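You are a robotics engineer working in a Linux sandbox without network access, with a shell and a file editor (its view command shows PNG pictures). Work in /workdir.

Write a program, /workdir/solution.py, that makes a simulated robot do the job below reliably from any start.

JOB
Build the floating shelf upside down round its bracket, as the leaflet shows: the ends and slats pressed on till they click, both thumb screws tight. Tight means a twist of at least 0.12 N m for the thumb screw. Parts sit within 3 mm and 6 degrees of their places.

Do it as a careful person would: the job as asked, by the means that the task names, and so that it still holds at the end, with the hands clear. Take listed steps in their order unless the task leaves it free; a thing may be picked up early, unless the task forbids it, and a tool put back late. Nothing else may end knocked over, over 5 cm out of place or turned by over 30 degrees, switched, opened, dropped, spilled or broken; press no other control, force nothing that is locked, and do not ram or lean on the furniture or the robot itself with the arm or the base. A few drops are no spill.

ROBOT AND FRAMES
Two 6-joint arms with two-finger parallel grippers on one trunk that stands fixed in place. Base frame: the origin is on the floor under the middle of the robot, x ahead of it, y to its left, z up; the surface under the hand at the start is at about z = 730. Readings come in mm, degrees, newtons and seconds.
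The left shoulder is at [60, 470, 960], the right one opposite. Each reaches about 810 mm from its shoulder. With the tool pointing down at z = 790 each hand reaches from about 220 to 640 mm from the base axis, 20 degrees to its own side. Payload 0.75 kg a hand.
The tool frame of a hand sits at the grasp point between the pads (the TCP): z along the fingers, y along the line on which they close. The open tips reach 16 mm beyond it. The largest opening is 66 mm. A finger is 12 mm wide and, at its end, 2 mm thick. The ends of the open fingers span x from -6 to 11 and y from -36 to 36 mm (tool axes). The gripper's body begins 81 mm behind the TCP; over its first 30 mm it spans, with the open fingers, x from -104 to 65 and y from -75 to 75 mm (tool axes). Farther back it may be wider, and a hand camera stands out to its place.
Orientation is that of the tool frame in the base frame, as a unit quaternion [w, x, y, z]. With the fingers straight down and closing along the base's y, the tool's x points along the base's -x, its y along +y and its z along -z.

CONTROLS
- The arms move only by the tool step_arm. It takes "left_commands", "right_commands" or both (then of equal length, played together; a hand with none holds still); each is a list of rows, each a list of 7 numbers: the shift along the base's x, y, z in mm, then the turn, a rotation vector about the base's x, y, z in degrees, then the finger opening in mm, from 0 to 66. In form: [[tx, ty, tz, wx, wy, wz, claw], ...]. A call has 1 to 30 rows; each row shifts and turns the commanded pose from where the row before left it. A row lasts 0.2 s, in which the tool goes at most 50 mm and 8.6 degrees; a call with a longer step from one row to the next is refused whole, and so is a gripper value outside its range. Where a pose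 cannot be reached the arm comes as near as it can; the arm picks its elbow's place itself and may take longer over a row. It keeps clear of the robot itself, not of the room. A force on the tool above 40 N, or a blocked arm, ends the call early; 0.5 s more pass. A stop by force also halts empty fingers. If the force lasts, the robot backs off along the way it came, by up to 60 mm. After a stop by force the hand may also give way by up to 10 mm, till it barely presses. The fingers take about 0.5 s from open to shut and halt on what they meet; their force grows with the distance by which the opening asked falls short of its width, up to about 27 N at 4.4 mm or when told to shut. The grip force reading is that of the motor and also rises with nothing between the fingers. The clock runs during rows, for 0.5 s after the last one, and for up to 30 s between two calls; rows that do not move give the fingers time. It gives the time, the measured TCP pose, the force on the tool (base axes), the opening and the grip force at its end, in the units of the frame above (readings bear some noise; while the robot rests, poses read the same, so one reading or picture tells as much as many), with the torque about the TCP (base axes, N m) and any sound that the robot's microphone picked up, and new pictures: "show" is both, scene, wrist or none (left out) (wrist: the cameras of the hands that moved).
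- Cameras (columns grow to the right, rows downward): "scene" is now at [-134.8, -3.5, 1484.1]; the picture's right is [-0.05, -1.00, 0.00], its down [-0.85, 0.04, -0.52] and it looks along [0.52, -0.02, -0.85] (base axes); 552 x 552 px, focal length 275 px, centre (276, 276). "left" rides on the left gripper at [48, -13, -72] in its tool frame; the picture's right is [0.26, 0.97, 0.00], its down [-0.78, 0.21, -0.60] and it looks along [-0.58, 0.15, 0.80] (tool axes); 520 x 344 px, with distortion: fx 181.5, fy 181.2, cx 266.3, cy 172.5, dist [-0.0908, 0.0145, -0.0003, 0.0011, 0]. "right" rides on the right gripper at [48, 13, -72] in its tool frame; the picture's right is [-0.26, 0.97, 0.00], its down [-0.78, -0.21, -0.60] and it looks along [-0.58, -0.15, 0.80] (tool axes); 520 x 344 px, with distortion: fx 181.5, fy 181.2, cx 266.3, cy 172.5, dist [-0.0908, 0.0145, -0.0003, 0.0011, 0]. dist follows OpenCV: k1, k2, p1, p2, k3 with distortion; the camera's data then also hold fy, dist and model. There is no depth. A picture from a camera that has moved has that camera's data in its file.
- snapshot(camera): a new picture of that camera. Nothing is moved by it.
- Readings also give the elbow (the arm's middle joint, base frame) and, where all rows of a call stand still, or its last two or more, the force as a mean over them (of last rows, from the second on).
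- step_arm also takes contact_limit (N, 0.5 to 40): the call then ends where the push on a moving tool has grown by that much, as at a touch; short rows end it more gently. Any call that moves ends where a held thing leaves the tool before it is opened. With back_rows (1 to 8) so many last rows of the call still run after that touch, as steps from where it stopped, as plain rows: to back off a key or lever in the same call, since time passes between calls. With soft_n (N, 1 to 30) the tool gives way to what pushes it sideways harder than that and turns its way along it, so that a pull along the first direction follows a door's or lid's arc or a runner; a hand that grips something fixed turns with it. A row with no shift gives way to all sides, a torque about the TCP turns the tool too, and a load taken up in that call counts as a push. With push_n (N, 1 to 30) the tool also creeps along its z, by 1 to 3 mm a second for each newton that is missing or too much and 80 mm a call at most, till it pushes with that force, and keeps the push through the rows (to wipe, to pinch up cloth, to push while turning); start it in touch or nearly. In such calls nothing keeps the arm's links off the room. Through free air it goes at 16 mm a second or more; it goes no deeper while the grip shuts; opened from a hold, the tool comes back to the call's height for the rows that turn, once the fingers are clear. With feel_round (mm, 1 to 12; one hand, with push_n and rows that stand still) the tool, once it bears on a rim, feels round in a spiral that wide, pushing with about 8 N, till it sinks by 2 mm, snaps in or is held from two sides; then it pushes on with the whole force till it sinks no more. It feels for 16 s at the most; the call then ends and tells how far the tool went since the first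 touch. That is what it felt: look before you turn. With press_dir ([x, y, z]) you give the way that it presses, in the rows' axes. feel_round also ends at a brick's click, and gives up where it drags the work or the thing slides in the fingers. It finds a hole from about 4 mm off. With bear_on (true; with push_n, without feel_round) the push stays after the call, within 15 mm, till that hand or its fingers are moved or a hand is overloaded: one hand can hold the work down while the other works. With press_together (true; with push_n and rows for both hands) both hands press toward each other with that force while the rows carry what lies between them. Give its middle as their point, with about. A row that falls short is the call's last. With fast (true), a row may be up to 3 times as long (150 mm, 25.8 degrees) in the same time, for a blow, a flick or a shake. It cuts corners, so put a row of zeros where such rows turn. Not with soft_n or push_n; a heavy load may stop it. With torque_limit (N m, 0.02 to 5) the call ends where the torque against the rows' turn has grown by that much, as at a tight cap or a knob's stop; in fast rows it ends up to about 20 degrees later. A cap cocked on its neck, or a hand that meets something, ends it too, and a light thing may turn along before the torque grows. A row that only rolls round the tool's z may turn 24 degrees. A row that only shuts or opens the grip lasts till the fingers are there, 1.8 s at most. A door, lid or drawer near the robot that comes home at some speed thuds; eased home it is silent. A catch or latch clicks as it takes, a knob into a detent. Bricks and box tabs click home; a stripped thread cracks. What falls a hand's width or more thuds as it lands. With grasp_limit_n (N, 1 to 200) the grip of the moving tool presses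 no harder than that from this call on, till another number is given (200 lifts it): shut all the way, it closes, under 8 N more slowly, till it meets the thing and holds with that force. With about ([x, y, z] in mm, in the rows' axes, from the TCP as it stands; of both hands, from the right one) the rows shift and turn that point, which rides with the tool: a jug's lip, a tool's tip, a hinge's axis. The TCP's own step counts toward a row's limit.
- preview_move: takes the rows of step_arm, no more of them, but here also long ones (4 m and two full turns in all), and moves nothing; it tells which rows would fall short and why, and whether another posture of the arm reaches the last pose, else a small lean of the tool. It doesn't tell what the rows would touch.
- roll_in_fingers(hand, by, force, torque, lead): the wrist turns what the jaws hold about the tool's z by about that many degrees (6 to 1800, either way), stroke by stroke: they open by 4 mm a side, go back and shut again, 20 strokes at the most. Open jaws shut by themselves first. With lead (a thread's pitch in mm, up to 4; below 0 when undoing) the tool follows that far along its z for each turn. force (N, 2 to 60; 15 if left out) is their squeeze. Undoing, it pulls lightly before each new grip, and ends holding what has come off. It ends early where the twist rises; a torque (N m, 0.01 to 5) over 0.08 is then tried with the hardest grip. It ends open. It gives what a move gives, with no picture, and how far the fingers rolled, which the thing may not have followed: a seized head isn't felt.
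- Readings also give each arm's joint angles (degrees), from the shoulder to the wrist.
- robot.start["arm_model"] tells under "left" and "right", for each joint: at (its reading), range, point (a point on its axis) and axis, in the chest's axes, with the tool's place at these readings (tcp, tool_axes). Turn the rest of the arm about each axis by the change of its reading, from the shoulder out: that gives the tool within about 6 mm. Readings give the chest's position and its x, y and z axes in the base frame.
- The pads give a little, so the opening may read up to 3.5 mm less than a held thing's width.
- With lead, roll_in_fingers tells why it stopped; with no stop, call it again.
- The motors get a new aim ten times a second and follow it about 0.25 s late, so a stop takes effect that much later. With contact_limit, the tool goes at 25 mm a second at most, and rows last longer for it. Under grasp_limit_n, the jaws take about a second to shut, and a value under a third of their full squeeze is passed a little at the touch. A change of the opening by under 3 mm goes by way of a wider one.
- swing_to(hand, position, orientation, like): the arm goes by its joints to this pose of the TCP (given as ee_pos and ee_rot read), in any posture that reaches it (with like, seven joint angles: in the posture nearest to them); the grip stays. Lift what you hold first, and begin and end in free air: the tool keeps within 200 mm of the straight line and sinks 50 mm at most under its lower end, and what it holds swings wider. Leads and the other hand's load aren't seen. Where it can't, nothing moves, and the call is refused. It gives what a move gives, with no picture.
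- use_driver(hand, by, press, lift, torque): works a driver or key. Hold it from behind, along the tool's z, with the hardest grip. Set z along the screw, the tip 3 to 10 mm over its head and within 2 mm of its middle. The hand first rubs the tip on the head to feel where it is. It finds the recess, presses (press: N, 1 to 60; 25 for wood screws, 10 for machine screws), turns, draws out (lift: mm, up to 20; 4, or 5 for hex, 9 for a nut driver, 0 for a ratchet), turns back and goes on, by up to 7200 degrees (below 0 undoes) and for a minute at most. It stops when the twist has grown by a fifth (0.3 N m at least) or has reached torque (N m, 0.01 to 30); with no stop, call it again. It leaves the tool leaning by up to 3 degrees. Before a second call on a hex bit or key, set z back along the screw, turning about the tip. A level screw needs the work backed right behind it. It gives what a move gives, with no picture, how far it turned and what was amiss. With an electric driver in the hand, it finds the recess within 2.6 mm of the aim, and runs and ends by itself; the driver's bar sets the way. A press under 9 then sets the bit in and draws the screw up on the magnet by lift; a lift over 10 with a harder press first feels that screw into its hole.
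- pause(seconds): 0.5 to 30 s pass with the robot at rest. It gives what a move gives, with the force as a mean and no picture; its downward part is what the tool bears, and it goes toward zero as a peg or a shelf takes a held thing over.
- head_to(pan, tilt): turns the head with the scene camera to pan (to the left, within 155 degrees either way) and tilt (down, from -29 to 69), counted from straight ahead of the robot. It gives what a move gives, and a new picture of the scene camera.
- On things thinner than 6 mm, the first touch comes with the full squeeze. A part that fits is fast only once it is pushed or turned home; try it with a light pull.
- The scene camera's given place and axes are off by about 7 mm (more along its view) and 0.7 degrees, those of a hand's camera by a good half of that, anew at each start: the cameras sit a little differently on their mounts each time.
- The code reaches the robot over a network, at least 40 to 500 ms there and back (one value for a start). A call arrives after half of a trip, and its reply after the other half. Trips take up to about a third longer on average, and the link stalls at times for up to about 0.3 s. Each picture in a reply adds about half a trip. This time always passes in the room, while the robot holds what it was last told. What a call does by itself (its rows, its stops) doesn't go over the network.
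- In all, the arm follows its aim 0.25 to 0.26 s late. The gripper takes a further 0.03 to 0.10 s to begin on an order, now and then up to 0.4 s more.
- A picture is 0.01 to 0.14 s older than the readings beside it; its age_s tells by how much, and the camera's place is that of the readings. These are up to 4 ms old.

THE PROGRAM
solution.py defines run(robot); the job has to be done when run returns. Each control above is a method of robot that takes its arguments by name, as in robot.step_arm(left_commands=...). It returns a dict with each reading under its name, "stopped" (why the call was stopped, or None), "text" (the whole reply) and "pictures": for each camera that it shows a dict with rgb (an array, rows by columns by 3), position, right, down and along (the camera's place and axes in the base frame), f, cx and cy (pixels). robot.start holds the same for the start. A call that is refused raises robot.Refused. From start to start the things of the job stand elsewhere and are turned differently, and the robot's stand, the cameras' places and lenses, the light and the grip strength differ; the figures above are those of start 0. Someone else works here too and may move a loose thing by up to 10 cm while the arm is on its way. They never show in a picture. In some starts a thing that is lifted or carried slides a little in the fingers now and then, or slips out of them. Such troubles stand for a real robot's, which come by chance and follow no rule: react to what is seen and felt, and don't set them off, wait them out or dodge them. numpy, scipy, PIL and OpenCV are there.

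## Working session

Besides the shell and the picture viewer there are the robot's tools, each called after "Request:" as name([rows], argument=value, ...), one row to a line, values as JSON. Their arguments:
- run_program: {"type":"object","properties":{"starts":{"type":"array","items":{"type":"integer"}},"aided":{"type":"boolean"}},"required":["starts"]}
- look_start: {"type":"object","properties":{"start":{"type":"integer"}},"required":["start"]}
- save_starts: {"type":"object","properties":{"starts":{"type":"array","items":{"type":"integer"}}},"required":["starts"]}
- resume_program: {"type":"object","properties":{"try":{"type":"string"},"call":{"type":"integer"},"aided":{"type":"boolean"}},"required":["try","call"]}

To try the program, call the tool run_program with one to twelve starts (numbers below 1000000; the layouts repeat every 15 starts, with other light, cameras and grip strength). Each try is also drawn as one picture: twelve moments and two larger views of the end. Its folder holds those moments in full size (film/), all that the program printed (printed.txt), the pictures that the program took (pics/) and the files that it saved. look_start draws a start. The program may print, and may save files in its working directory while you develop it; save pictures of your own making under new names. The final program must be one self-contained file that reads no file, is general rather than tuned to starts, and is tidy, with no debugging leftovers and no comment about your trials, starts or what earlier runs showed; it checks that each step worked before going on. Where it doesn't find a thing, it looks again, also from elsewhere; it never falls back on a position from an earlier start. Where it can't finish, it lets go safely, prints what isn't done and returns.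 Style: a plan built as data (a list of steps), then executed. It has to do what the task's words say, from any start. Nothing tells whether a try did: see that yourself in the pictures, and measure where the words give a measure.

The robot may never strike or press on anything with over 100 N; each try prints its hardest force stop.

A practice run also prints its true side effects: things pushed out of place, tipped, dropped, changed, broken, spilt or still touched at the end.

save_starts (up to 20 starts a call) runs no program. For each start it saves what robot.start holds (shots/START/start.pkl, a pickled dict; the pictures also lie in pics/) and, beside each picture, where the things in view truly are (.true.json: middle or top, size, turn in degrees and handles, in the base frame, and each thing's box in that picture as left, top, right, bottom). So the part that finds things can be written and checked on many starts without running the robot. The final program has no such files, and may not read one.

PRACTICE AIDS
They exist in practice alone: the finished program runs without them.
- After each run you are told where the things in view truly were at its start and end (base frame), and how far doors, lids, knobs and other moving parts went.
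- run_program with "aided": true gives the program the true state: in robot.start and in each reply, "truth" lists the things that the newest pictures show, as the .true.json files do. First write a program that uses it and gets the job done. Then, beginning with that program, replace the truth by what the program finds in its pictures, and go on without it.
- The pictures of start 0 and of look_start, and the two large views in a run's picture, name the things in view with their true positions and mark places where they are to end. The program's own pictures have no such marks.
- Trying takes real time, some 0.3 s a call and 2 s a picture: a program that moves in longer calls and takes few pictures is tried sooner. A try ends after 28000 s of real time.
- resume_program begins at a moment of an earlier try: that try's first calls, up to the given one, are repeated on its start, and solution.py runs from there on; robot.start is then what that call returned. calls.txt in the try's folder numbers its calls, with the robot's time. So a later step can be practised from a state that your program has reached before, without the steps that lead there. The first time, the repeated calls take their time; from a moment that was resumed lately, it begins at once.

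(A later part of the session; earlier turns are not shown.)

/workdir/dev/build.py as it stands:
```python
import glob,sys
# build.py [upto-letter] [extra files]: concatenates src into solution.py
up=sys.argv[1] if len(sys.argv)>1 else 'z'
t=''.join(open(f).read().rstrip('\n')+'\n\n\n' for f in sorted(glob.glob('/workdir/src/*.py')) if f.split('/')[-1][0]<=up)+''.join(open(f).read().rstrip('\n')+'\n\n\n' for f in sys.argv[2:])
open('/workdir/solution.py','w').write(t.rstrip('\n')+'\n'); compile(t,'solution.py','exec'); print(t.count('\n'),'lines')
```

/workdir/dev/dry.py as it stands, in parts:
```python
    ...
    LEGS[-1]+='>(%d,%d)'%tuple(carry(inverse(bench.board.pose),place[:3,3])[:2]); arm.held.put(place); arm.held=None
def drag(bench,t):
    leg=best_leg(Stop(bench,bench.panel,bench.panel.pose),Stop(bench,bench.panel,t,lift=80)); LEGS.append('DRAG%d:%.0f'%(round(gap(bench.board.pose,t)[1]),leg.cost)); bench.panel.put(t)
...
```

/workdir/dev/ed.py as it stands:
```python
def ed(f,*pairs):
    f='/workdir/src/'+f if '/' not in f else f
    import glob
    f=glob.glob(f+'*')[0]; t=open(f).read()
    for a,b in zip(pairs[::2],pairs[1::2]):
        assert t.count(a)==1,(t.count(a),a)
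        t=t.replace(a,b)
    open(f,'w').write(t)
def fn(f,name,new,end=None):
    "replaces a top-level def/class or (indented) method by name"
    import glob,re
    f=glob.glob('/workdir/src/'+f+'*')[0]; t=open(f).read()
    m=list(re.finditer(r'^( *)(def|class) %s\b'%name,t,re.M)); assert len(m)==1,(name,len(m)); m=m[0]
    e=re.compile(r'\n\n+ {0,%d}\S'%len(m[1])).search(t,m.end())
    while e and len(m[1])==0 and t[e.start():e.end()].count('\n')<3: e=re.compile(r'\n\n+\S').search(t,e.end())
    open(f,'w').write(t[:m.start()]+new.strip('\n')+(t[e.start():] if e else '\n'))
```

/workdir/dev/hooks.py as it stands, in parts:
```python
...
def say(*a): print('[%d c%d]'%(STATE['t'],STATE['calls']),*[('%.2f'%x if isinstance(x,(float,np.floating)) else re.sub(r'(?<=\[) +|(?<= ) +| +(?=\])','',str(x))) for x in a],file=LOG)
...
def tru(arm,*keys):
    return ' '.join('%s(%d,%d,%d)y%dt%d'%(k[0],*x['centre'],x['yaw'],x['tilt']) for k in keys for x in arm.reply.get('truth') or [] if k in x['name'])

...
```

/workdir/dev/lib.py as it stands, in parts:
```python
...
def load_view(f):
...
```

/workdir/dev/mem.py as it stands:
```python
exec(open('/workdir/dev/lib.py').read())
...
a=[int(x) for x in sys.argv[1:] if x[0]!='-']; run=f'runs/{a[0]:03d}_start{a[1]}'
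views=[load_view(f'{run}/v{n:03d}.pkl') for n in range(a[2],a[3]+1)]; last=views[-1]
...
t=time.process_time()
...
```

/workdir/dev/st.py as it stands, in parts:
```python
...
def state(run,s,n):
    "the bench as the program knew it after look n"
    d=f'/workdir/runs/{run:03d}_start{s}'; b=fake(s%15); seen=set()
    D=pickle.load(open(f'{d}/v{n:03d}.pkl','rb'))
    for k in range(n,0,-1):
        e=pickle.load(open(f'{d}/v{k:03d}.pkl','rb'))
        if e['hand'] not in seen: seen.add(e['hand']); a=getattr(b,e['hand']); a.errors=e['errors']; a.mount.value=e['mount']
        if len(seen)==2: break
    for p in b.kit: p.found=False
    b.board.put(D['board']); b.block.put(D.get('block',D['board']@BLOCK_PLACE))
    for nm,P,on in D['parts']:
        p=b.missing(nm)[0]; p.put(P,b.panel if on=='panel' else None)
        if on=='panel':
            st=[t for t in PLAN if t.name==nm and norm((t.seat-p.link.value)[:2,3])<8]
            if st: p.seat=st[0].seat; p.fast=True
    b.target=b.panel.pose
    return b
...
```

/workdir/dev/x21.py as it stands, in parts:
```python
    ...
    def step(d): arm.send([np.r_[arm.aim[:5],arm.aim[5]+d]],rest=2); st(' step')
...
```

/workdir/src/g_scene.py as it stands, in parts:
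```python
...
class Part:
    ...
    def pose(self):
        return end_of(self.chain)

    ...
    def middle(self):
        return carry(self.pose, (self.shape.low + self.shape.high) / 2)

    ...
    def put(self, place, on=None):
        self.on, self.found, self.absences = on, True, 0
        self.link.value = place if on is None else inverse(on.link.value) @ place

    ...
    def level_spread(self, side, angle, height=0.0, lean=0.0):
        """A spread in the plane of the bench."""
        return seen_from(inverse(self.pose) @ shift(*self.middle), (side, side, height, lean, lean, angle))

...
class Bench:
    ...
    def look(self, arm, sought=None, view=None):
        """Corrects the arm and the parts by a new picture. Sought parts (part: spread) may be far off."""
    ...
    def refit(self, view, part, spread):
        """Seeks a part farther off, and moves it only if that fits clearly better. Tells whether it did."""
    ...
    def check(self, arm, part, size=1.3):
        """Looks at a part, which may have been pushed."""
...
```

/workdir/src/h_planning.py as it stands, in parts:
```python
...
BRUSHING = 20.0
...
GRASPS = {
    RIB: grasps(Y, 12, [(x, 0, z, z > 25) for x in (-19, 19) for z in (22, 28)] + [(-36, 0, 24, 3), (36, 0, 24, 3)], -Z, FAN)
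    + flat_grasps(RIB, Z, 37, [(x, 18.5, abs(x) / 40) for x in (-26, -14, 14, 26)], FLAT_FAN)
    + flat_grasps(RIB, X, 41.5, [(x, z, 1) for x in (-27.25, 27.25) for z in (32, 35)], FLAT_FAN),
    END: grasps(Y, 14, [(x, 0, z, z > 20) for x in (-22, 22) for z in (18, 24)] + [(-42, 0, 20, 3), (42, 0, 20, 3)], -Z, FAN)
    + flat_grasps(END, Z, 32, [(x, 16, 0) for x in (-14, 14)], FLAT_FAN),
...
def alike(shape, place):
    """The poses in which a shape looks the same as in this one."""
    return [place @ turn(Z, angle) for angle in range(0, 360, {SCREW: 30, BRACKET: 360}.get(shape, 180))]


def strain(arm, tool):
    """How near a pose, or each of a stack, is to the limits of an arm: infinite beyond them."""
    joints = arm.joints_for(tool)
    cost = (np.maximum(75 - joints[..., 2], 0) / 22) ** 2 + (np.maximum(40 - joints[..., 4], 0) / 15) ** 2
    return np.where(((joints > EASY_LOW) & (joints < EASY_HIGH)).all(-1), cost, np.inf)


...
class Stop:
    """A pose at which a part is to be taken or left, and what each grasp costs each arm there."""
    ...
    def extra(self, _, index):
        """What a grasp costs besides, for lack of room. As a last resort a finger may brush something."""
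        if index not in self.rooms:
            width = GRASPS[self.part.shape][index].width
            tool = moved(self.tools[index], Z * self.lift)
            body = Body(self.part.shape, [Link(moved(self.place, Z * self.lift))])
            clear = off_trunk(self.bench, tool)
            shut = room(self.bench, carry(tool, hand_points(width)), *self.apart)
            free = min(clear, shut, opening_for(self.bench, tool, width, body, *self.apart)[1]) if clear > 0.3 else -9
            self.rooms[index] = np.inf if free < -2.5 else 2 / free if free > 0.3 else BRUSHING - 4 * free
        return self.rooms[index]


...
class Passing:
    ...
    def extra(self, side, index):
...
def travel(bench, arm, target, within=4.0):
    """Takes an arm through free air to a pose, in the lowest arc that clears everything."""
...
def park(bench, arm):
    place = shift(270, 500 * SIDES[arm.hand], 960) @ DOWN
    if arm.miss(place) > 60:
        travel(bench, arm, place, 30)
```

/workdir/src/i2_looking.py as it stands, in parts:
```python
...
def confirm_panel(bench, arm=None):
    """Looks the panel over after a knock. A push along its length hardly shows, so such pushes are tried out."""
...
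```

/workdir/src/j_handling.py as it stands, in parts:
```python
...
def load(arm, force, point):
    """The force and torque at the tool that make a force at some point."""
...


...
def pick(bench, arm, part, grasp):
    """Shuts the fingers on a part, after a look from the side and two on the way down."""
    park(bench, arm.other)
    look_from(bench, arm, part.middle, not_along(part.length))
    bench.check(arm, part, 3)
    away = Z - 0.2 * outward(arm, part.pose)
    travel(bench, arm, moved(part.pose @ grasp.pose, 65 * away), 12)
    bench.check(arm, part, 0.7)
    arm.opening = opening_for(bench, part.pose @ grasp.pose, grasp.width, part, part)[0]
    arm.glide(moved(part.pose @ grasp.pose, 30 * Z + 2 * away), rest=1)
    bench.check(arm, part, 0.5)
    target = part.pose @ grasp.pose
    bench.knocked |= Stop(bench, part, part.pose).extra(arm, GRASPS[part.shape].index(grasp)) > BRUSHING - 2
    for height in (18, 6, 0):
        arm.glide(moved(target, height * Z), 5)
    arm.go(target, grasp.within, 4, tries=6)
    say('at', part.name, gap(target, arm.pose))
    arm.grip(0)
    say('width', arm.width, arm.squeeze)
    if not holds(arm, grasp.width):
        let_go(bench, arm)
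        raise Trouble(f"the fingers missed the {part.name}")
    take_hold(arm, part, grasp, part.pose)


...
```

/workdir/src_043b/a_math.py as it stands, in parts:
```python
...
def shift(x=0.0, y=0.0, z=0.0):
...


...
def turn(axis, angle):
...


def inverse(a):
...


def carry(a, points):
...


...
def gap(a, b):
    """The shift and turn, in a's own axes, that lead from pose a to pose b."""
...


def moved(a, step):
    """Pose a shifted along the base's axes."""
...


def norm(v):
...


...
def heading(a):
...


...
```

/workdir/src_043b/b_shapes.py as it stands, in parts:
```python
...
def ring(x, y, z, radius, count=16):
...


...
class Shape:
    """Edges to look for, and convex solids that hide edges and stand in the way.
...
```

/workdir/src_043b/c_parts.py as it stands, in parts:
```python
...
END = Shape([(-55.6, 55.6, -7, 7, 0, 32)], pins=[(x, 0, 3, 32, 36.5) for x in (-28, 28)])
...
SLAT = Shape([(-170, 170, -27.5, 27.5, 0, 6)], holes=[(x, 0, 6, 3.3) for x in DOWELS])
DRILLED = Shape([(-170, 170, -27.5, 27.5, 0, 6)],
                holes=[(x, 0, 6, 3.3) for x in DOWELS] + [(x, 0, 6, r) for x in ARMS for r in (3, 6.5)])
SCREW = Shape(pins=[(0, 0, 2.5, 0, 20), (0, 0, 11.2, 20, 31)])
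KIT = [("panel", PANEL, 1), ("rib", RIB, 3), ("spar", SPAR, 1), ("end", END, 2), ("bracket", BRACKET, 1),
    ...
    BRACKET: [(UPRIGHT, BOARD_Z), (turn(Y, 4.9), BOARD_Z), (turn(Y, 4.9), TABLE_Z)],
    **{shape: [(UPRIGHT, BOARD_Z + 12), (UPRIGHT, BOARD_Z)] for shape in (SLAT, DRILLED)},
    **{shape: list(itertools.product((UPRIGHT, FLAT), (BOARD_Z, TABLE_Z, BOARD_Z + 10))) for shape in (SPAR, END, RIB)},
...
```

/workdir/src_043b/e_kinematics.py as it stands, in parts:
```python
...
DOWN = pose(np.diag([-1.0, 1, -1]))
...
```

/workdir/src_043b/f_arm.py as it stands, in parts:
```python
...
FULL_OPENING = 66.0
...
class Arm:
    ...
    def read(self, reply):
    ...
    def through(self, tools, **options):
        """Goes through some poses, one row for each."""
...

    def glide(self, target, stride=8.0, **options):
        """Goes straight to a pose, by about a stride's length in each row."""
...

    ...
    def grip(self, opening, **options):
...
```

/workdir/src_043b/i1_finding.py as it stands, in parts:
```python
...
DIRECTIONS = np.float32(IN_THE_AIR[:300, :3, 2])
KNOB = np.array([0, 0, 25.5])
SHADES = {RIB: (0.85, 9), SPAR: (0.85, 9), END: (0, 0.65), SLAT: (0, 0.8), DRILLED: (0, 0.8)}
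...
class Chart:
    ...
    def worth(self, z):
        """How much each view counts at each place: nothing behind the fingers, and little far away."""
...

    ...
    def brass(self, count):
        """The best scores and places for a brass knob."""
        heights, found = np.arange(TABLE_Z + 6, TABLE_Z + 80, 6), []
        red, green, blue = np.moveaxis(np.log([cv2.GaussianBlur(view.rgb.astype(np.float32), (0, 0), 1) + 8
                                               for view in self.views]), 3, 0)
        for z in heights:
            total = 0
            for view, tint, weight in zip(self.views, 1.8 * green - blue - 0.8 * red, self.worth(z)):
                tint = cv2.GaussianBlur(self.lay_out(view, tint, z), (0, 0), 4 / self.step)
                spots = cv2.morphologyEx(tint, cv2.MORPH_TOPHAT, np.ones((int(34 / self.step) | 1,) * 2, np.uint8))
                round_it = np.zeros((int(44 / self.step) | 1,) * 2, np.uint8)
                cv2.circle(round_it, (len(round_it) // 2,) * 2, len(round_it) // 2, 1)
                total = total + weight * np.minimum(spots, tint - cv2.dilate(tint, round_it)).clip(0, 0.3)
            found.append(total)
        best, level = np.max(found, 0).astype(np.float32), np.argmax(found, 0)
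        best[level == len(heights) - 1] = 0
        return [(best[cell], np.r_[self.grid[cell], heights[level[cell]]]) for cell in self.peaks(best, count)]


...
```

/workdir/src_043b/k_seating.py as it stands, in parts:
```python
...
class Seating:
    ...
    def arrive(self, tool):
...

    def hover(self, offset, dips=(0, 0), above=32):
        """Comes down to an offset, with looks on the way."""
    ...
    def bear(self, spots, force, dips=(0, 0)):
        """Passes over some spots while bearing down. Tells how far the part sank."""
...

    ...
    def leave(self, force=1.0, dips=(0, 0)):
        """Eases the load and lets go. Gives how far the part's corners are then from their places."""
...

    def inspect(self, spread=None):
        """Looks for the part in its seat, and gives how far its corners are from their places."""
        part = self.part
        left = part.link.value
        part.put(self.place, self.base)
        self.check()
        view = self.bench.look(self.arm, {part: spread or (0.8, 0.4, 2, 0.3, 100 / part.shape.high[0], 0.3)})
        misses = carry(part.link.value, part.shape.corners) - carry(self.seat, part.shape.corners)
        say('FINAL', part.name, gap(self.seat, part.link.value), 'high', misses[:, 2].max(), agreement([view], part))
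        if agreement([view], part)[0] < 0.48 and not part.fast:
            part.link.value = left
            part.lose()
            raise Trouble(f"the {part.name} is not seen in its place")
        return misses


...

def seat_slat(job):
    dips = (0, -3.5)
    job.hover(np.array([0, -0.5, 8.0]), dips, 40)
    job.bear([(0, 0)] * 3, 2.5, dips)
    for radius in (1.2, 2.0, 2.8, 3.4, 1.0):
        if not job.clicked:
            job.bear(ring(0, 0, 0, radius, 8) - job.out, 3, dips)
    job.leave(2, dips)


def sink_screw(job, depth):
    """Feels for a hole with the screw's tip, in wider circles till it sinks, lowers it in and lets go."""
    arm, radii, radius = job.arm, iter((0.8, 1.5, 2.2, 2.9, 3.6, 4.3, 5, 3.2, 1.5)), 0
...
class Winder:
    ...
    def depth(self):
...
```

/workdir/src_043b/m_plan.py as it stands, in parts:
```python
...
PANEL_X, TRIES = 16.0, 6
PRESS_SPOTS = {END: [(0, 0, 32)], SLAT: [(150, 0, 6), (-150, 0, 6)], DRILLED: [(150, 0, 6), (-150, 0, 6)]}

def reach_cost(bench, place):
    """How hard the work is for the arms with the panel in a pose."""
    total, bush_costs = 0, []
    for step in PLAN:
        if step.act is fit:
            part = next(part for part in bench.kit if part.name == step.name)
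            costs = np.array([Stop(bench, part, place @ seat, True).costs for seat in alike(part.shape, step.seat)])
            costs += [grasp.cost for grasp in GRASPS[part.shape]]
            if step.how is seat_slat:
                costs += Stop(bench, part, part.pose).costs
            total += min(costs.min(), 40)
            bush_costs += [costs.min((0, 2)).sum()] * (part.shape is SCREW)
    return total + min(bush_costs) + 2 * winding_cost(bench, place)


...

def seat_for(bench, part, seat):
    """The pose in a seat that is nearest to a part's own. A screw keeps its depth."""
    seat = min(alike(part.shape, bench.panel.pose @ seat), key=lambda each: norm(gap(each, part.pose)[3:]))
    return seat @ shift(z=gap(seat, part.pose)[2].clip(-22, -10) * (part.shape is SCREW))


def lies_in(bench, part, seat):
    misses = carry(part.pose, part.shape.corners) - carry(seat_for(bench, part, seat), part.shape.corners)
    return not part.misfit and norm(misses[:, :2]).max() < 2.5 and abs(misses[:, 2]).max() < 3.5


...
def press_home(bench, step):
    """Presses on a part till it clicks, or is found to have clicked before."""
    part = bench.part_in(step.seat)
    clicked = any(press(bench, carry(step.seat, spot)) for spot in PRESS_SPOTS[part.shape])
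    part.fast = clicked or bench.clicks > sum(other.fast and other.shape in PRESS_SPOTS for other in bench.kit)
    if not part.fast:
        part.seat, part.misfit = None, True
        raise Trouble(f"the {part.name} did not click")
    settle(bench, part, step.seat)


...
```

```bash
cd /workdir; cat > /tmp/e5.py <<'EOF'
exec(open('/workdir/dev/ed.py').read())
ed('h_', '''            self.rooms[index] = np.inf if free < -2.5 else 2 / free if free > 0.3 else BRUSHING - 4 * free
        return self.rooms[index]
''','''            self.rooms[index] = np.inf if free < -2.5 else 2 / free if free > 0.3 else BRUSHING + 4 * (0.3 - free)
        return self.rooms[index]

    def brushes(self, grasp):
        return self.extra(None, GRASPS[self.part.shape].index(grasp)) >= BRUSHING
''')
ed('j_', 'Stop(bench, part, part.pose).extra(arm, GRASPS[part.shape].index(grasp)) > BRUSHING - 2', 'Stop(bench, part, part.pose).brushes(grasp)')
ed('c_', 'SCREW = Shape(pins', 'SLATS = (SLAT, DRILLED)\nSCREW = Shape(pins', 'for shape in (SLAT, DRILLED)}', 'for shape in SLATS}')
ed('k_', '''        misses = carry(part.link.value''','''        if part.shape in SLATS and not part.fast:
            self.bench.refit(view, part, part.level_spread(4, 1.2, 2, 1.2))
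        misses = carry(part.link.value''')
fn('k_','press','''
def press(bench, part, spot, rub):
    """Presses on a spot of a part with shut fingers, and tells whether a click was heard.

    With rub, the spot is first slid to its place and round it that far, for a hole to find its dowel.
    """
    panel, clicks = bench.panel, bench.clicks
    point = carry(inverse(panel.pose) @ seat_for(bench, part, part.seat), spot)
    tools = np.array([shift(*point) @ turn(Z, way) @ turn(Y, lean) @ DOWN @ shift(-3.5, 0, -16.3)
                      for way in range(0, 360, 15) for lean in (0, 10, -10, 20, -20)])
    costs = np.array([strain(arm, panel.pose @ tools) + 30 * (1 + tools[:, 2, 2]) for arm in bench.arms])
    side, index = np.unravel_index(costs.argmin(), costs.shape)
    arm, strokes = bench.arms[side], [(np.zeros((3, 3)), force) for force in (5, 9, 14, 20)]
    park(bench, arm.other)
    travel(bench, arm, moved(panel.pose @ tools[index], 40 * Z), 8)
    bench.check(arm, panel)
    if rub:
        bench.look(arm, {part: part.level_spread(3, 0.8, 2, 0.6)})
        aside = (carry(part.pose, spot) - carry(panel.pose, point)) * (1, 1, 0)
        strokes[:0] = [(spots, 4) for spots in ([aside] * 3, np.linspace(aside, -0.2 * aside, 6),
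                                                ring(0, 0, 0, rub / 2, 8), ring(0, 0, 0, rub, 10))]
        say('rub', spot, aside, gap(seat_for(bench, part, part.seat), part.pose), tru(arm, 'slat', 'panel'))
    tool = panel.pose @ tools[index]
    arm.grip(0)
    arm.glide(moved(tool, strokes[0][0][0] + (8 if rub else 4) * Z), 4)
    for spots, force in strokes:
        if bench.clicks == clicks:
            arm.through([moved(tool, each + Z * (arm.pose - tool)[2, 3]) for each in spots],
                        push=load(arm, -force * Z, carry(panel.pose, point)))
            say('press', force, (arm.pose - tool)[:3, 3], tru(arm, 'slat', 'panel'))
    arm.through([arm.pose] * 2)
    arm.glide(moved(arm.pose, 45 * Z), 6)
    arm.grip(FULL_OPENING)
    bench.check(arm, panel)
    return bench.clicks > clicks
''')
fn('k_','seat_slat','''
def seat_slat(job):
    """Lowers a slat and rubs it round on its dowels. It would hide the shelf, so the first look is from aside."""
    dips = (0, -3.5)
    job.arrive(job.tool((0, -45, 50), dips))
    job.hover(np.array([0, -0.5, 8.0]), dips, 40)
    job.bear([(0, 0)] * 3, 2.5, dips)
    for radius in (1.2, 2.0, 2.8, 3.4, 1.0):
        if not job.clicked:
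            job.bear((ring(0, 0, 0, radius, 8) - job.out) * (1, 0.65, 0), 3, dips)
    job.leave(2, dips)
''')
# seat_for moves in front of its first use
ed('m_', '''def seat_for(bench, part, seat):
    """The pose in a seat that is nearest to a part's own. A screw keeps its depth."""
    seat = min(alike(part.shape, bench.panel.pose @ seat), key=lambda each: norm(gap(each, part.pose)[3:]))
    return seat @ shift(z=gap(seat, part.pose)[2].clip(-22, -10) * (part.shape is SCREW))


''','',
'''PRESS_SPOTS = {END: [(0, 0, 32)], SLAT: [(150, 0, 6), (-150, 0, 6)], DRILLED: [(150, 0, 6), (-150, 0, 6)]}''',
'''PRESSES = {END: [((0, 0, 32), 0)]}
PRESSES.update({shape: [((x, 0, 6), rub) for rub in (0, 3, 5) for x in (150, -150)] for shape in SLATS})''',
'''    return not part.misfit and norm(misses[:, :2]).max() < 2.5 and abs(misses[:, 2]).max() < 3.5''',
'''    slack = 7 if part.shape in SLATS else 2.5
    return not part.misfit and norm(misses[:, :2]).max() < slack and abs(misses[:, 2]).max() < slack + 1''',
'''def lies_in(bench, part, seat):
''','''def lies_in(bench, part, seat):
    """Whether a part lies in a seat, or a slat near enough to be slid there."""
''',
'any(press(bench, carry(step.seat, spot)) for spot in PRESS_SPOTS[part.shape])','any(press(bench, part, *way) for way in PRESSES[part.shape])')
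t=open('/workdir/src/m_plan.py').read().replace('PRESS_SPOTS','PRESSES'); open('/workdir/src/m_plan.py','w').write(t)
ed('k_','''def press(bench, part''','''def seat_for(bench, part, seat):
    """The pose in a seat that is nearest to a part's own. A screw keeps its depth."""
    seat = min(alike(part.shape, bench.panel.pose @ seat), key=lambda each: norm(gap(each, part.pose)[3:]))
    return seat @ shift(z=gap(seat, part.pose)[2].clip(-22, -10) * (part.shape is SCREW))


def press(bench, part''')
EOF
python /tmp/e5.py; python dev/build.py z dev/hooks.py; export OMP_NUM_THREADS=1 OPENBLAS_NUM_THREADS=1; sed -i 's/^def drag(bench,t):/def confirm_panel(bench,arm=None): bench.knocked=False\ndef drag(bench,t):/' dev/dry.py; (timeout 550 python dev/dry.py 0 1 2 3 4 5 6 7 > /tmp/d1.txt 2>&1 &  timeout 550 python dev/dry.py 8 9 10 11 12 13 14 > /tmp/d2.txt 2>&1; wait); cat /tmp/d1.txt /tmp/d2.txt
```

```text
2862 lines
0 24s t:L4>(144,295) DRAG5:3 r:L5>(-112,32) r:R1 r:L3 r:L1 s:L3 e:L5>(-112,0) e:R1 e:L1 b:R2 p:R2 d:R1 t:L5 t:L2
1 25s r:L2>(-112,0) t:L4>(144,295) DRAG-30:3 r:R1 r:L1 r:L1 s:L2 e:L5>(-112,16) e:R1 e:L1 b:L2 p:R4 d:R2 t:L2 t:L2
2 24s t:L4>(144,355) DRAG-30:8 r:L5>(-112,0) r:R1 r:L3 r:L1 s:L4 e:L5>(-112,0) e:R1 e:L1 b:R2 p:R4 d:R2 t:L7 t:L3
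3 14s r:L2>(-112,0) DRAG-30:8 r:R1 r:L3 r:L1 s:L4 e:L5>(-112,16) e:R1 e:L1 b:R2 p:R4 d:R2 t:L6 t:L2
4 41s e:L2>(-48,208) DRAG-30:8 r:L5>(-112,16) r:R1 r:L3 r:L1 PASSs:L23>(-16,304) s:L4 e:L4>(-112,16) e:R1 e:L1 b:R2 p:R4 d:R2 t:L6 t:L2
5 26s r:L2>(-112,272) DRAG-30:8 PASSr:L16>(-112,16) r:R1 r:L3 r:L1 s:L4 e:L5>(-112,0) e:R1 e:L1 b:R2 p:R4 d:R2 t:L6 t:L2
6 38s DRAG35:4 r:L5>(-112,32) r:R1 r:L5>(-112,32) r:R1 r:L2 s:L5 e:L6>(-112,16) e:R1 e:L1 b:R2 p:R3 d:R2 t:L5>(-16,144) t:R2 t:L1
7 39s b:R5>(-104,27) DRAG35:4 r:L5>(-112,48) r:R1 r:L6>(-112,32) r:R1 r:L2 s:L5 e:L5>(-112,48) e:R1 e:L1 b:R2 p:R3 d:R2 t:L6>(-16,144) t:R2 t:L8
8 42s t:L5>(144,355) t:L6>(144,295) DRAG-30:3 r:L5>(-96,176) r:R1 r:L5>(-112,176) r:R1 r:L5>(-160,304) r:R2 s:R5 e:L4>(-112,240) e:R1 e:L3 b:R2 p:R1 d:R1 t:L8>(-15,79) t:R1 t:L5
9 6s e:R2>(-112,-16) DRAG35:2 r:R2 r:L5 r:L2 s:L4 e:R1 e:L1 b:R2 p:R2 d:R1 t:L7 t:L2
10 47s b:R6>(-104,-27) DRAG-30:8 r:L5>(-112,0) r:R1 r:L3 r:L2 s:L4 e:L5>(-112,-16) e:R1 e:L1 b:R2 p:R4 d:R2 PASSt:R9 t:L1
11 58s DRAG35:2 r:L5>(-112,32) r:R1 r:L5 r:L2 s:L4 e:L5>(-160,240) e:R1 e:L1 b:R2 p:R2 d:R1 PASSt:R9 t:L2
12 25s DRAG5:6 r:L5>(-112,32) r:R1 r:L7 r:L2 s:L5 e:L5>(-112,0) e:R1 e:L1 b:R2 p:R4 d:R2 t:L7 t:L1
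13 25s s:L5>(32,272) DRAG55:4 r:R1 r:L7 r:L2 s:L5 e:L6>(-96,192) e:R2 e:L1 b:R2 p:R4 d:R2 t:L7>(-16,164) t:R2 t:L2
14 34s t:L3>(144,295) e:L2>(32,304) t:L4>(144,355) DRAG5:3 PASSr:R16>(-112,16) r:R1 r:L3 r:L1 s:L3 e:L5>(-112,0) e:R1 e:L1 b:R2 p:R2 d:R1 t:L7 t:L2
```

```bash
cd /workdir; export OMP_NUM_THREADS=1 OPENBLAS_NUM_THREADS=1; cat > dev/conf.py <<'EOF'
import sys
A=[int(x) for x in sys.argv[1:] if x[0]!='-']
exec(open('/workdir/dev/st.py').read())
run,s,a,b=A[:4]
for dy in A[4:] or [0]:
    bench=state(run,s,b); d=f'/workdir/runs/{run:03d}_start{s}'
    views=[load_view(f'{d}/v{n:03d}.pkl') for n in range(a,b+1)]
    bench.panel.put(bench.panel.pose@shift(y=dy))
    for v in views: v.bodies=[x for x in bench.bodies if not isinstance(x.on,Arm)]+v.fingers
    close_ups=lambda *k: views
    T=[x for x in views[-1].d['truth'] if 'panel' in x['name']]; t=time.process_time(); before=bench.panel.middle
    try: confirm_panel(bench)
    except Trouble as e: print(e)
    print(dy,before.round(),'->',bench.panel.middle.round(1),heading(bench.panel.pose).round(1),[(x['centre'],x['yaw']) for x in T],'%.1fs'%(time.process_time()-t))
EOF
python dev/conf.py 43 43 151 153 0 -v; python dev/conf.py 43 43 284 286 0 -v; grep -n "look 15[0-4] \|look 28[3-7] " runs/043_start43/dev.txt | cut -c1-200
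```

```text
0 [484. -33. 763.] -> [484.  -33.2 763. ] -2.2 [([495.0, -39.0, 763.0], -93.0)] 0.0s
0 [ 574. -100.  763.] -> [ 574. -100.  763.] 0.0 [([493.0, 45.0, 763.0], -93.0)] 0.0s
308:[988 c518]  look 150 r 0.2s [0.2 0. -0.2 0.1 -0.1 -0.] P0.75/221 B0.62/349 panel:0.75/221[0.2 0.2 0. 0. 0. 0.2] E[-10.4 5. 0.] t0.0/0
309:[992 c520]  look 151 r 0.1s [0.1 -0.6 -0.6 -0. 0. 0.1] P0.67/154 B0.68/273 
310:[996 c522]  look 152 r 0.1s [0.3 -0.1 0.3 -0. 0. 0.1] P0.44/116 B0.56/316 
311:[1002 c524]  look 153 r 0.1s [0.9 0.1 -0.1 0. 0.1 0.1] P0.57/191 B0.63/314 
315:[1024 c526]  look 154 r 0.2s [-0.2 0.5 0.1 -0. -0. -0.1] P0.59/91 B0.69/384 drilled slat:0.74/109[-0.1 0.7 -0.3 -0.8 0.3 0.3] E[-9.6 5. 0.7] t2.0/2
600:[2145 c1075]  look 283 r 0.3s [-0.1 -0.1 -0.1 0.1 0. 0.1] P0.26/224 B0.59/364 panel:0.26/224[-0.2 1.5 0. 0. 0. 0.8] E[-18.7 -101.2 0.] t0.0/0
603:[2159 c1082]  look 284 r 0.1s [0.4 0.3 0.2 -0.2 0. 0.1] P0.00/0 B0.53/330 
604:[2163 c1084]  look 285 r 0.1s [0.2 0.3 -0. 0.1 0.1 0.1] P0.00/0 B0.65/326 
605:[2169 c1086]  look 286 r 0.1s [0.1 0. -0.7 -0.1 -0.1 -0.] P0.00/0 B0.60/348 
607:[2181 c1088]  look 287 r 0.1s [-0.2 -0.2 0.8 0. -0.1 -0.] P0.00/0 B0.71/227 
```

```bash
cd /workdir; export OMP_NUM_THREADS=1 OPENBLAS_NUM_THREADS=1; sed -i 's/^def confirm_panel(bench,arm=None)/real_confirm=confirm_panel\ndef confirm_panel(bench,arm=None)/' dev/dry.py; sed -i 's/try: confirm_panel/try: real_confirm/' dev/conf.py; python dev/conf.py 43 43 151 153 0 13 33 54 -70 100 -v; for r in "177 179" "190 192"; do python dev/conf.py 43 43 $r 0 -v; done; sed -n 340,420p runs/043_start43/dev.txt | grep -E "look|STEP" | cut -c1-150
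```

```text
    confirm [0.15 0.14 0.21 0.26 0.25 0.57 0.57 0.56 0.29 0.29 0.21 0.23 0.16]
0 [484. -33. 763.] -> [484.  -33.6 763. ] -2.1 [([495.0, -39.0, 763.0], -93.0)] 3.6s
    confirm [0.14 0.2  0.25 0.21 0.33 0.56 0.56 0.29 0.3  0.27 0.24 0.23 0.18]
13 [484. -20. 763.] -> [484.  -33.6 763. ] -2.1 [([495.0, -39.0, 763.0], -93.0)] 3.4s
    confirm [0.19 0.23 0.19 0.32 0.55 0.54 0.3  0.31 0.28 0.25 0.25 0.19 0.14]
33 [485.  -0. 763.] -> [484.  -33.6 763. ] -2.1 [([495.0, -39.0, 763.0], -93.0)] 2.9s
    confirm [0.22 0.22 0.3  0.53 0.53 0.3  0.32 0.31 0.26 0.26 0.2  0.15 0.15]
54 [486.  21. 763.] -> [484.  -33.6 763. ] -2.1 [([495.0, -39.0, 763.0], -93.0)] 2.7s
    confirm [0.5  0.5  0.49 0.29 0.29 0.27 0.29 0.23 0.17 0.18 0.19 0.2  0.16]
100 [488.  67. 763.] -> [484.  -33.6 763. ] -2.1 [([495.0, -39.0, 763.0], -93.0)] 2.1s
    confirm [0.02 0.07 0.08 0.08 0.13 0.15 0.14 0.15 0.14 0.09 0.12 0.15 0.09]
the panel is not where it was
0 [468. -39. 763.] -> [467.8 -39.5 763. ] 2.8 [([490.0, 45.0, 763.0], -94.0)] 5.3s
    confirm [0.08 0.12 0.15 0.2  0.22 0.28 0.27 0.25 0.3  0.34 0.52 0.51 0.31]
0 [475. -38. 763.] -> [480.6  50.5 763. ] -3.7 [([491.0, 45.0, 763.0], -94.0)] 3.3s
[1146 c590]  look 167 r 0.2s [0.4 0. 0. -0.1 -0. 0.] P0.51/68 B0.53/431 panel:0.51/68[-0.5 -1.2 0. 0. 0. 0.3] E[-11. -50.2 0.] t0.0/0
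[1146 c591]  look 168 r 0.2s [0.3 -0. -0.3 -0.1 -0. -0.] P0.56/72 B0.52/428 panel:0.56/72[-0.5 0. 0. 0. 0. -0.] E[-11.2 -58.1 0.] t0.0/0
[1146 c592]  look 169 r 0.2s [0.3 0. -0.1 0. -0. -0.] P0.53/72 B0.49/430 drilled slat:0.66/162[-0.4 0.2 2. 0. 0.7 -0.3] E[-11.4 -3.5 -1.] t0.7/1
[1146 c592] STEP press the drilled slat till it clicks
[1159 c596]  look 170 l 0.2s [-0. 0.8 -0. 0. 0. 0.2] P0.56/27 B0.59/205 panel:0.56/27[0.3 -1.7 0. 0. 0. -1.] E[-11.3 -59.7 0.] t0.0/0
[1159 c597]  look 171 l 0.2s [-0. 0.1 -0.1 0.1 0. 0.1] P0.56/31 B0.60/202 panel:0.56/31[-0. 0.3 0. 0. 0. 0.] E[-11.6 -53.6 0.] t0.0/0
[1176 c607]  look 172 l 0.2s [-0. 0.4 -0.4 -0. -0. -0.1] P0.58/32 B0.53/198 panel:0.58/32[0.2 2.1 0. 0. 0. -0.2] E[-11.4 -51.6 0.] t0.0/0
[1186 c611]  look 173 r 0.2s [0.6 -0.1 0.1 0.1 -0.1 -0.1] P0.31/189 B0.51/298 panel:0.31/189[0.3 -0.5 0. 0. 0. 1.5] E[-11.1 -52. 0.] t0.0/0
[1204 c621]  look 174 r 0.2s [0.1 -0.1 -0.4 -0.1 -0. -0.2] P0.05/180 B0.48/308 panel:0.05/180[-0.3 -0.5 0. 0. 0. 0.5] E[-10.3 -84.6 0.] t0.0/0
[1204 c622]  look 175 r 0.2s [0. -0.2 -0.1 -0. -0.1 -0.] P0.38/176 B0.49/309 panel:0.38/176[-0.6 -0.3 0. 0. 0. 0.1] E[-23. -84. 0.] t0.0/0
[1219 c630] STEP set the drilled slat on its dowels
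[1246 c632]  look 176 r 0.2s [-0.3 0.1 0.5 0.1 -0.1 -0.] P0.26/161 B0.57/360 drilled slat:0.63/120[-0.3 -3.5 -0.6 0. 0. 0.4] E[-10.6 -35.1 1.4] t0.7/0
[1250 c634]  look 177 r 0.2s [0.3 0.4 0.6 -0.1 -0. -0.] P0.32/60 B0.58/360 drilled slat:0.32/141[0.7 -0.1 0.1 0. -0.2 -0.3] E[-10.3 -36.2 1.5] t0.5/0
[1250 c635]  look 178 r 0.2s [0.2 0.1 0. -0. -0. -0.] P0.34/60 B0.59/357 drilled slat:0.48/143[0.8 -0.4 -0.1 0. -0. -0.1] E[-9.8 -49.2 1.4] t0.5/0
[1254 c637]  look 179 r 0.2s [0. -0.2 -0.3 -0.1 0.1 0.1] P0.29/63 B0.65/305 drilled slat:0.51/153[-0. 0.2 -0. 0. -0. -0.4] E[-9.2 -49.1 1.3] t0.5/0
[1268 c647]  look 180 r 0.2s [0.1 0. -0.6 -0.2 0.1 0.1] P0.34/64 B0.66/191 drilled slat:0.52/148[-0. 0. -0.2 0.2 0. 0.1] E[-9. -49.7 1.4] t0.2/1
[1270 c649]  look 181 r 0.3s [0.1 -0.1 0. -0. -0. 0.] P0.33/62 B0.64/201 panel:0.33/62[0.3 0.1 0. 0. 0. -0.4] E[-21.5 -84.3 0.] t0.0/0 drilled slat:0.
[1270 c650]  look 182 r 0.3s [0.2 -0.1 -0. -0. -0. 0.] P0.66/68 B0.66/202 panel:0.66/68[0. -0. 0. 0. 0. 0.] E[-17.3 -83.5 0.] t0.0/0 drilled slat:0.42
[1275 c652]  look 183 r 0.3s [0.1 -0.4 -0.1 -0. 0. 0.] P0.88/62 B0.53/216 panel:0.88/62[-0.3 -0.1 0. 0. 0. -0.2] E[-17.6 -83.5 0.] t0.0/0 drilled slat
[1277 c654]  look 184 r 0.2s [0.1 0. 0.2 -0.1 0.1 -0.] P0.92/60 B0.53/226 panel:0.92/60[-0.1 0.1 0. 0. 0. -0.2] E[-17.6 -83.4 0.] t0.0/0 drilled slat:
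[1300 c666]  look 185 r 0.2s [0.3 -0.3 -0.1 -0.1 0.1 0.] P0.67/67 B0.56/349 panel:0.67/67[1.3 -1.6 0. 0. 0. -0.9] E[-17.5 -85.1 0.] t0.0/0 ABS:dril1
[1300 c667]  look 186 r 0.1s [0.1 -0. -0.4 -0.1 0. 0.] P0.68/67 B0.57/348 drilled slat:0.30/150[-0.2 0.1 2.2 -0. 0.1 -0.2] E[-14.5 -51. -0.8] t0.1/1 A
[1311 c672] STEP find the parts
[1315 c674]  look 187 r 0.3s [0.3 0.1 0.1 0.1 -0. -0.] P0.39/221 B0.59/352 panel:0.39/221[-0. 1.8 0. 0. 0. 1.2] E[-17.6 -83.2 0.] t0.0/0
[1321 c676]  look 188 r 0.2s [0.1 0.6 0.1 -0.2 0. 0.] P0.14/108 B0.62/357 
[1326 c678]  look 189 r 0.1s [-0.5 0.4 0.4 -0. -0.1 0.1] P0.34/180 B0.66/441 
[1330 c680]  look 190 r 0.1s [-0. 0.3 -0.4 0.1 0.2 0.] P0.15/123 B0.51/229 
[1330 c680] STEP set the drilled slat on its dowels
[1342 c682]  look 191 r 0.2s [-0.3 0.3 0.8 0. -0.1 0.] P0.62/162 B0.63/434 drilled slat:0.62/110[-0. 1.8 -0.8 1.1 0.4 0.7] E[-12.9 5.7 2.2] t2.7/1
[1347 c684]  look 192 r 0.2s [0.3 0.1 -0.4 -0.1 0.1 0.] P0.50/79 B0.66/320 drilled slat:0.88/165[0.1 -1.5 -0.1 0. 0.1 -0.7] E[-11.4 5.8 2.2] t2.7/1
[1350 c686]  look 193 r 0.2s [0.2 -0.1 0.1 -0.1 -0. -0.] P0.49/91 B0.49/268 drilled slat:0.88/186[0.1 -0. -0. 0. -0. -0.] E[-11.4 5.8 2.1] t2.6/1
[1361 c693]  look 194 r 0.2s [0.2 -0. -0.4 -0.1 -0. 0.] P0.60/70 B0.66/146 drilled slat:0.86/190[0.3 -0. -0.3 0.1 -0.2 -0.] E[-11.3 5.7 1.8] t2.5/2
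[1364 c695]  look 195 r 0.3s [0.1 -0.1 -0.1 -0.1 0.1 0.1] P0.71/64 B0.67/165 panel:0.71/64[-0.5 0.1 0. 0. 0. -0.2] E[-16.6 -83.3 0.] t0.0/0 drilled sl
[1367 c697]  look 196 r 0.2s [0.2 -0.2 0.1 -0.1 0. -0.] P0.79/65 B0.67/184 panel:0.79/65[0.5 0.3 0. 0. 0. 0.3] E[-16.1 -83.1 0.] t0.0/0 drilled slat:0
[1370 c699]  look 197 r 0.2s [0.3 -0.3 0.3 -0.1 -0. -0.] P0.85/64 B0.61/232 panel:0.85/64[-0.2 -0.1 0. 0. 0. -0.3] E[-16.3 -83.1 0.] t0.0/0 drilled sl
[1393 c711]  look 198 r 0.2s [0.5 0.1 0.2 -0.1 0. 0.] P0.51/77 B0.64/337 panel:0.51/77[-0.7 -1.2 0. 0. 0. -0.] E[-17.1 -84.3 0.] t0.0/0
[1393 c712]  look 199 r 0.3s [0.3 -0. -0.1 0. -0. -0.1] P0.53/77 B0.60/338 panel:0.53/77[-0.7 0.3 0. 0. 0. 0.2] E[-18.3 -93. 0.] t0.0/0
[1393 c713]  look 200 r 0.2s [0.1 0.1 -0.2 0. -0. -0.] P0.49/80 B0.62/328 drilled slat:0.65/183[0.8 -0. 1.3 -0.1 -0.3 -0.4] E[-12.7 -3. -2.7] t0.3/2
[1393 c713] STEP press the drilled slat till it clicks
[1407 c717]  look 201 l 0.2s [-0.2 0.6 0.1 -0. -0. 0.2] P0.72/35 B0.63/194 panel:0.72/35[-1.3 -1.9 0. 0. 0. -1.1] E[-20.2 -94.5 0.] t0.0/0
[1407 c718]  look 202 l 0.2s [0. 0. -0.1 0.1 0. 0.1] P0.68/44 B0.63/194 panel:0.68/44[-0.2 0.1 0. 0. 0. 0.1] E[-19.6 -85. 0.] t0.0/0
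```

```bash
cd /workdir; export OMP_NUM_THREADS=1 OPENBLAS_NUM_THREADS=1; cat dev/mem.py; timeout 300 python dev/mem.py 43 19 7 19; timeout 300 python dev/mem.py 43 19 7 19 -s; free -m
```

```text
exec(open('/workdir/dev/lib.py').read())
import resource,tracemalloc
print('import',rss())
a=[int(x) for x in sys.argv[1:] if x[0]!='-']; run=f'runs/{a[0]:03d}_start{a[1]}'
views=[load_view(f'{run}/v{n:03d}.pkl') for n in range(a[2],a[3]+1)]; last=views[-1]
bench=bare_bench(last.d['board'],last.parts[0].pose); bench.searches=int('-s' in sys.argv)
print('views',rss())
t=time.process_time()
d=find_parts(bench,views,surveyed_area(bench)); print(time.process_time()-t,rss())
import (86, 86)
views (93, 93)
13.354083235 (187, 291)
import (86, 86)
views (93, 92)
61.620138456999996 (210, 372)
               total        used        free      shared  buff/cache   available
Mem:            3991         493        3350          13         435        3498
Swap:              0           0           0
```

```bash
cd /workdir; export OMP_NUM_THREADS=1 OPENBLAS_NUM_THREADS=1; cat > /tmp/e6.py <<'EOF'
exec(open('/workdir/dev/ed.py').read())
ed('i1_','''        red, green, blue = np.moveaxis(np.log([cv2.GaussianBlur(view.rgb.astype(np.float32), (0, 0), 1) + 8
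                                               for view in self.views]), 3, 0)
''','''        tints = [np.log(cv2.GaussianBlur(view.rgb.astype(np.float32), (0, 0), 1) + 8) @ BRASS for view in self.views]
''','zip(self.views, 1.8 * green - blue - 0.8 * red, self.worth(z))','zip(self.views, tints, self.worth(z))',
'KNOB = np.array([0, 0, 25.5])','KNOB, BRASS = np.array([0, 0, 25.5]), np.float32([-0.8, 1.8, -1])')
EOF
python /tmp/e6.py; timeout 300 python dev/mem.py 43 19 7 19; cat > /tmp/m2.py <<'EOF'
import sys; sys.argv=['x','43','19','7','19']
src=open('/workdir/dev/mem.py').read().replace("d=find_parts","tracemalloc.start()\nfor nm in ('chart_of','knobs','try_out'):\n    def w(f,nm=nm):\n        def g(*a):\n            tracemalloc.reset_peak(); c=tracemalloc.get_traced_memory()[0]; r=f(*a); p=tracemalloc.get_traced_memory()[1]\n            if p-c>15e6: print(nm,c//2**20,p//2**20)\n            return r\n        return g\n    globals()[nm]=w(globals()[nm])\nd=find_parts")
exec(src)
EOF
timeout 400 python /tmp/m2.py
```

```text
import (86, 86)
views (93, 93)
13.173819913 (190, 263)
import (86, 86)
views (93, 93)
chart_of 0 84
chart_of 92 114
chart_of 93 115
knobs 106 154
22.182260713999998 (197, 263)
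```

```bash
cd /workdir; python dev/build.py z dev/hooks.py; df -h . | tail -1
```

```text
2861 lines
/dev/vda        252G  8.7G   73G  11% /
```

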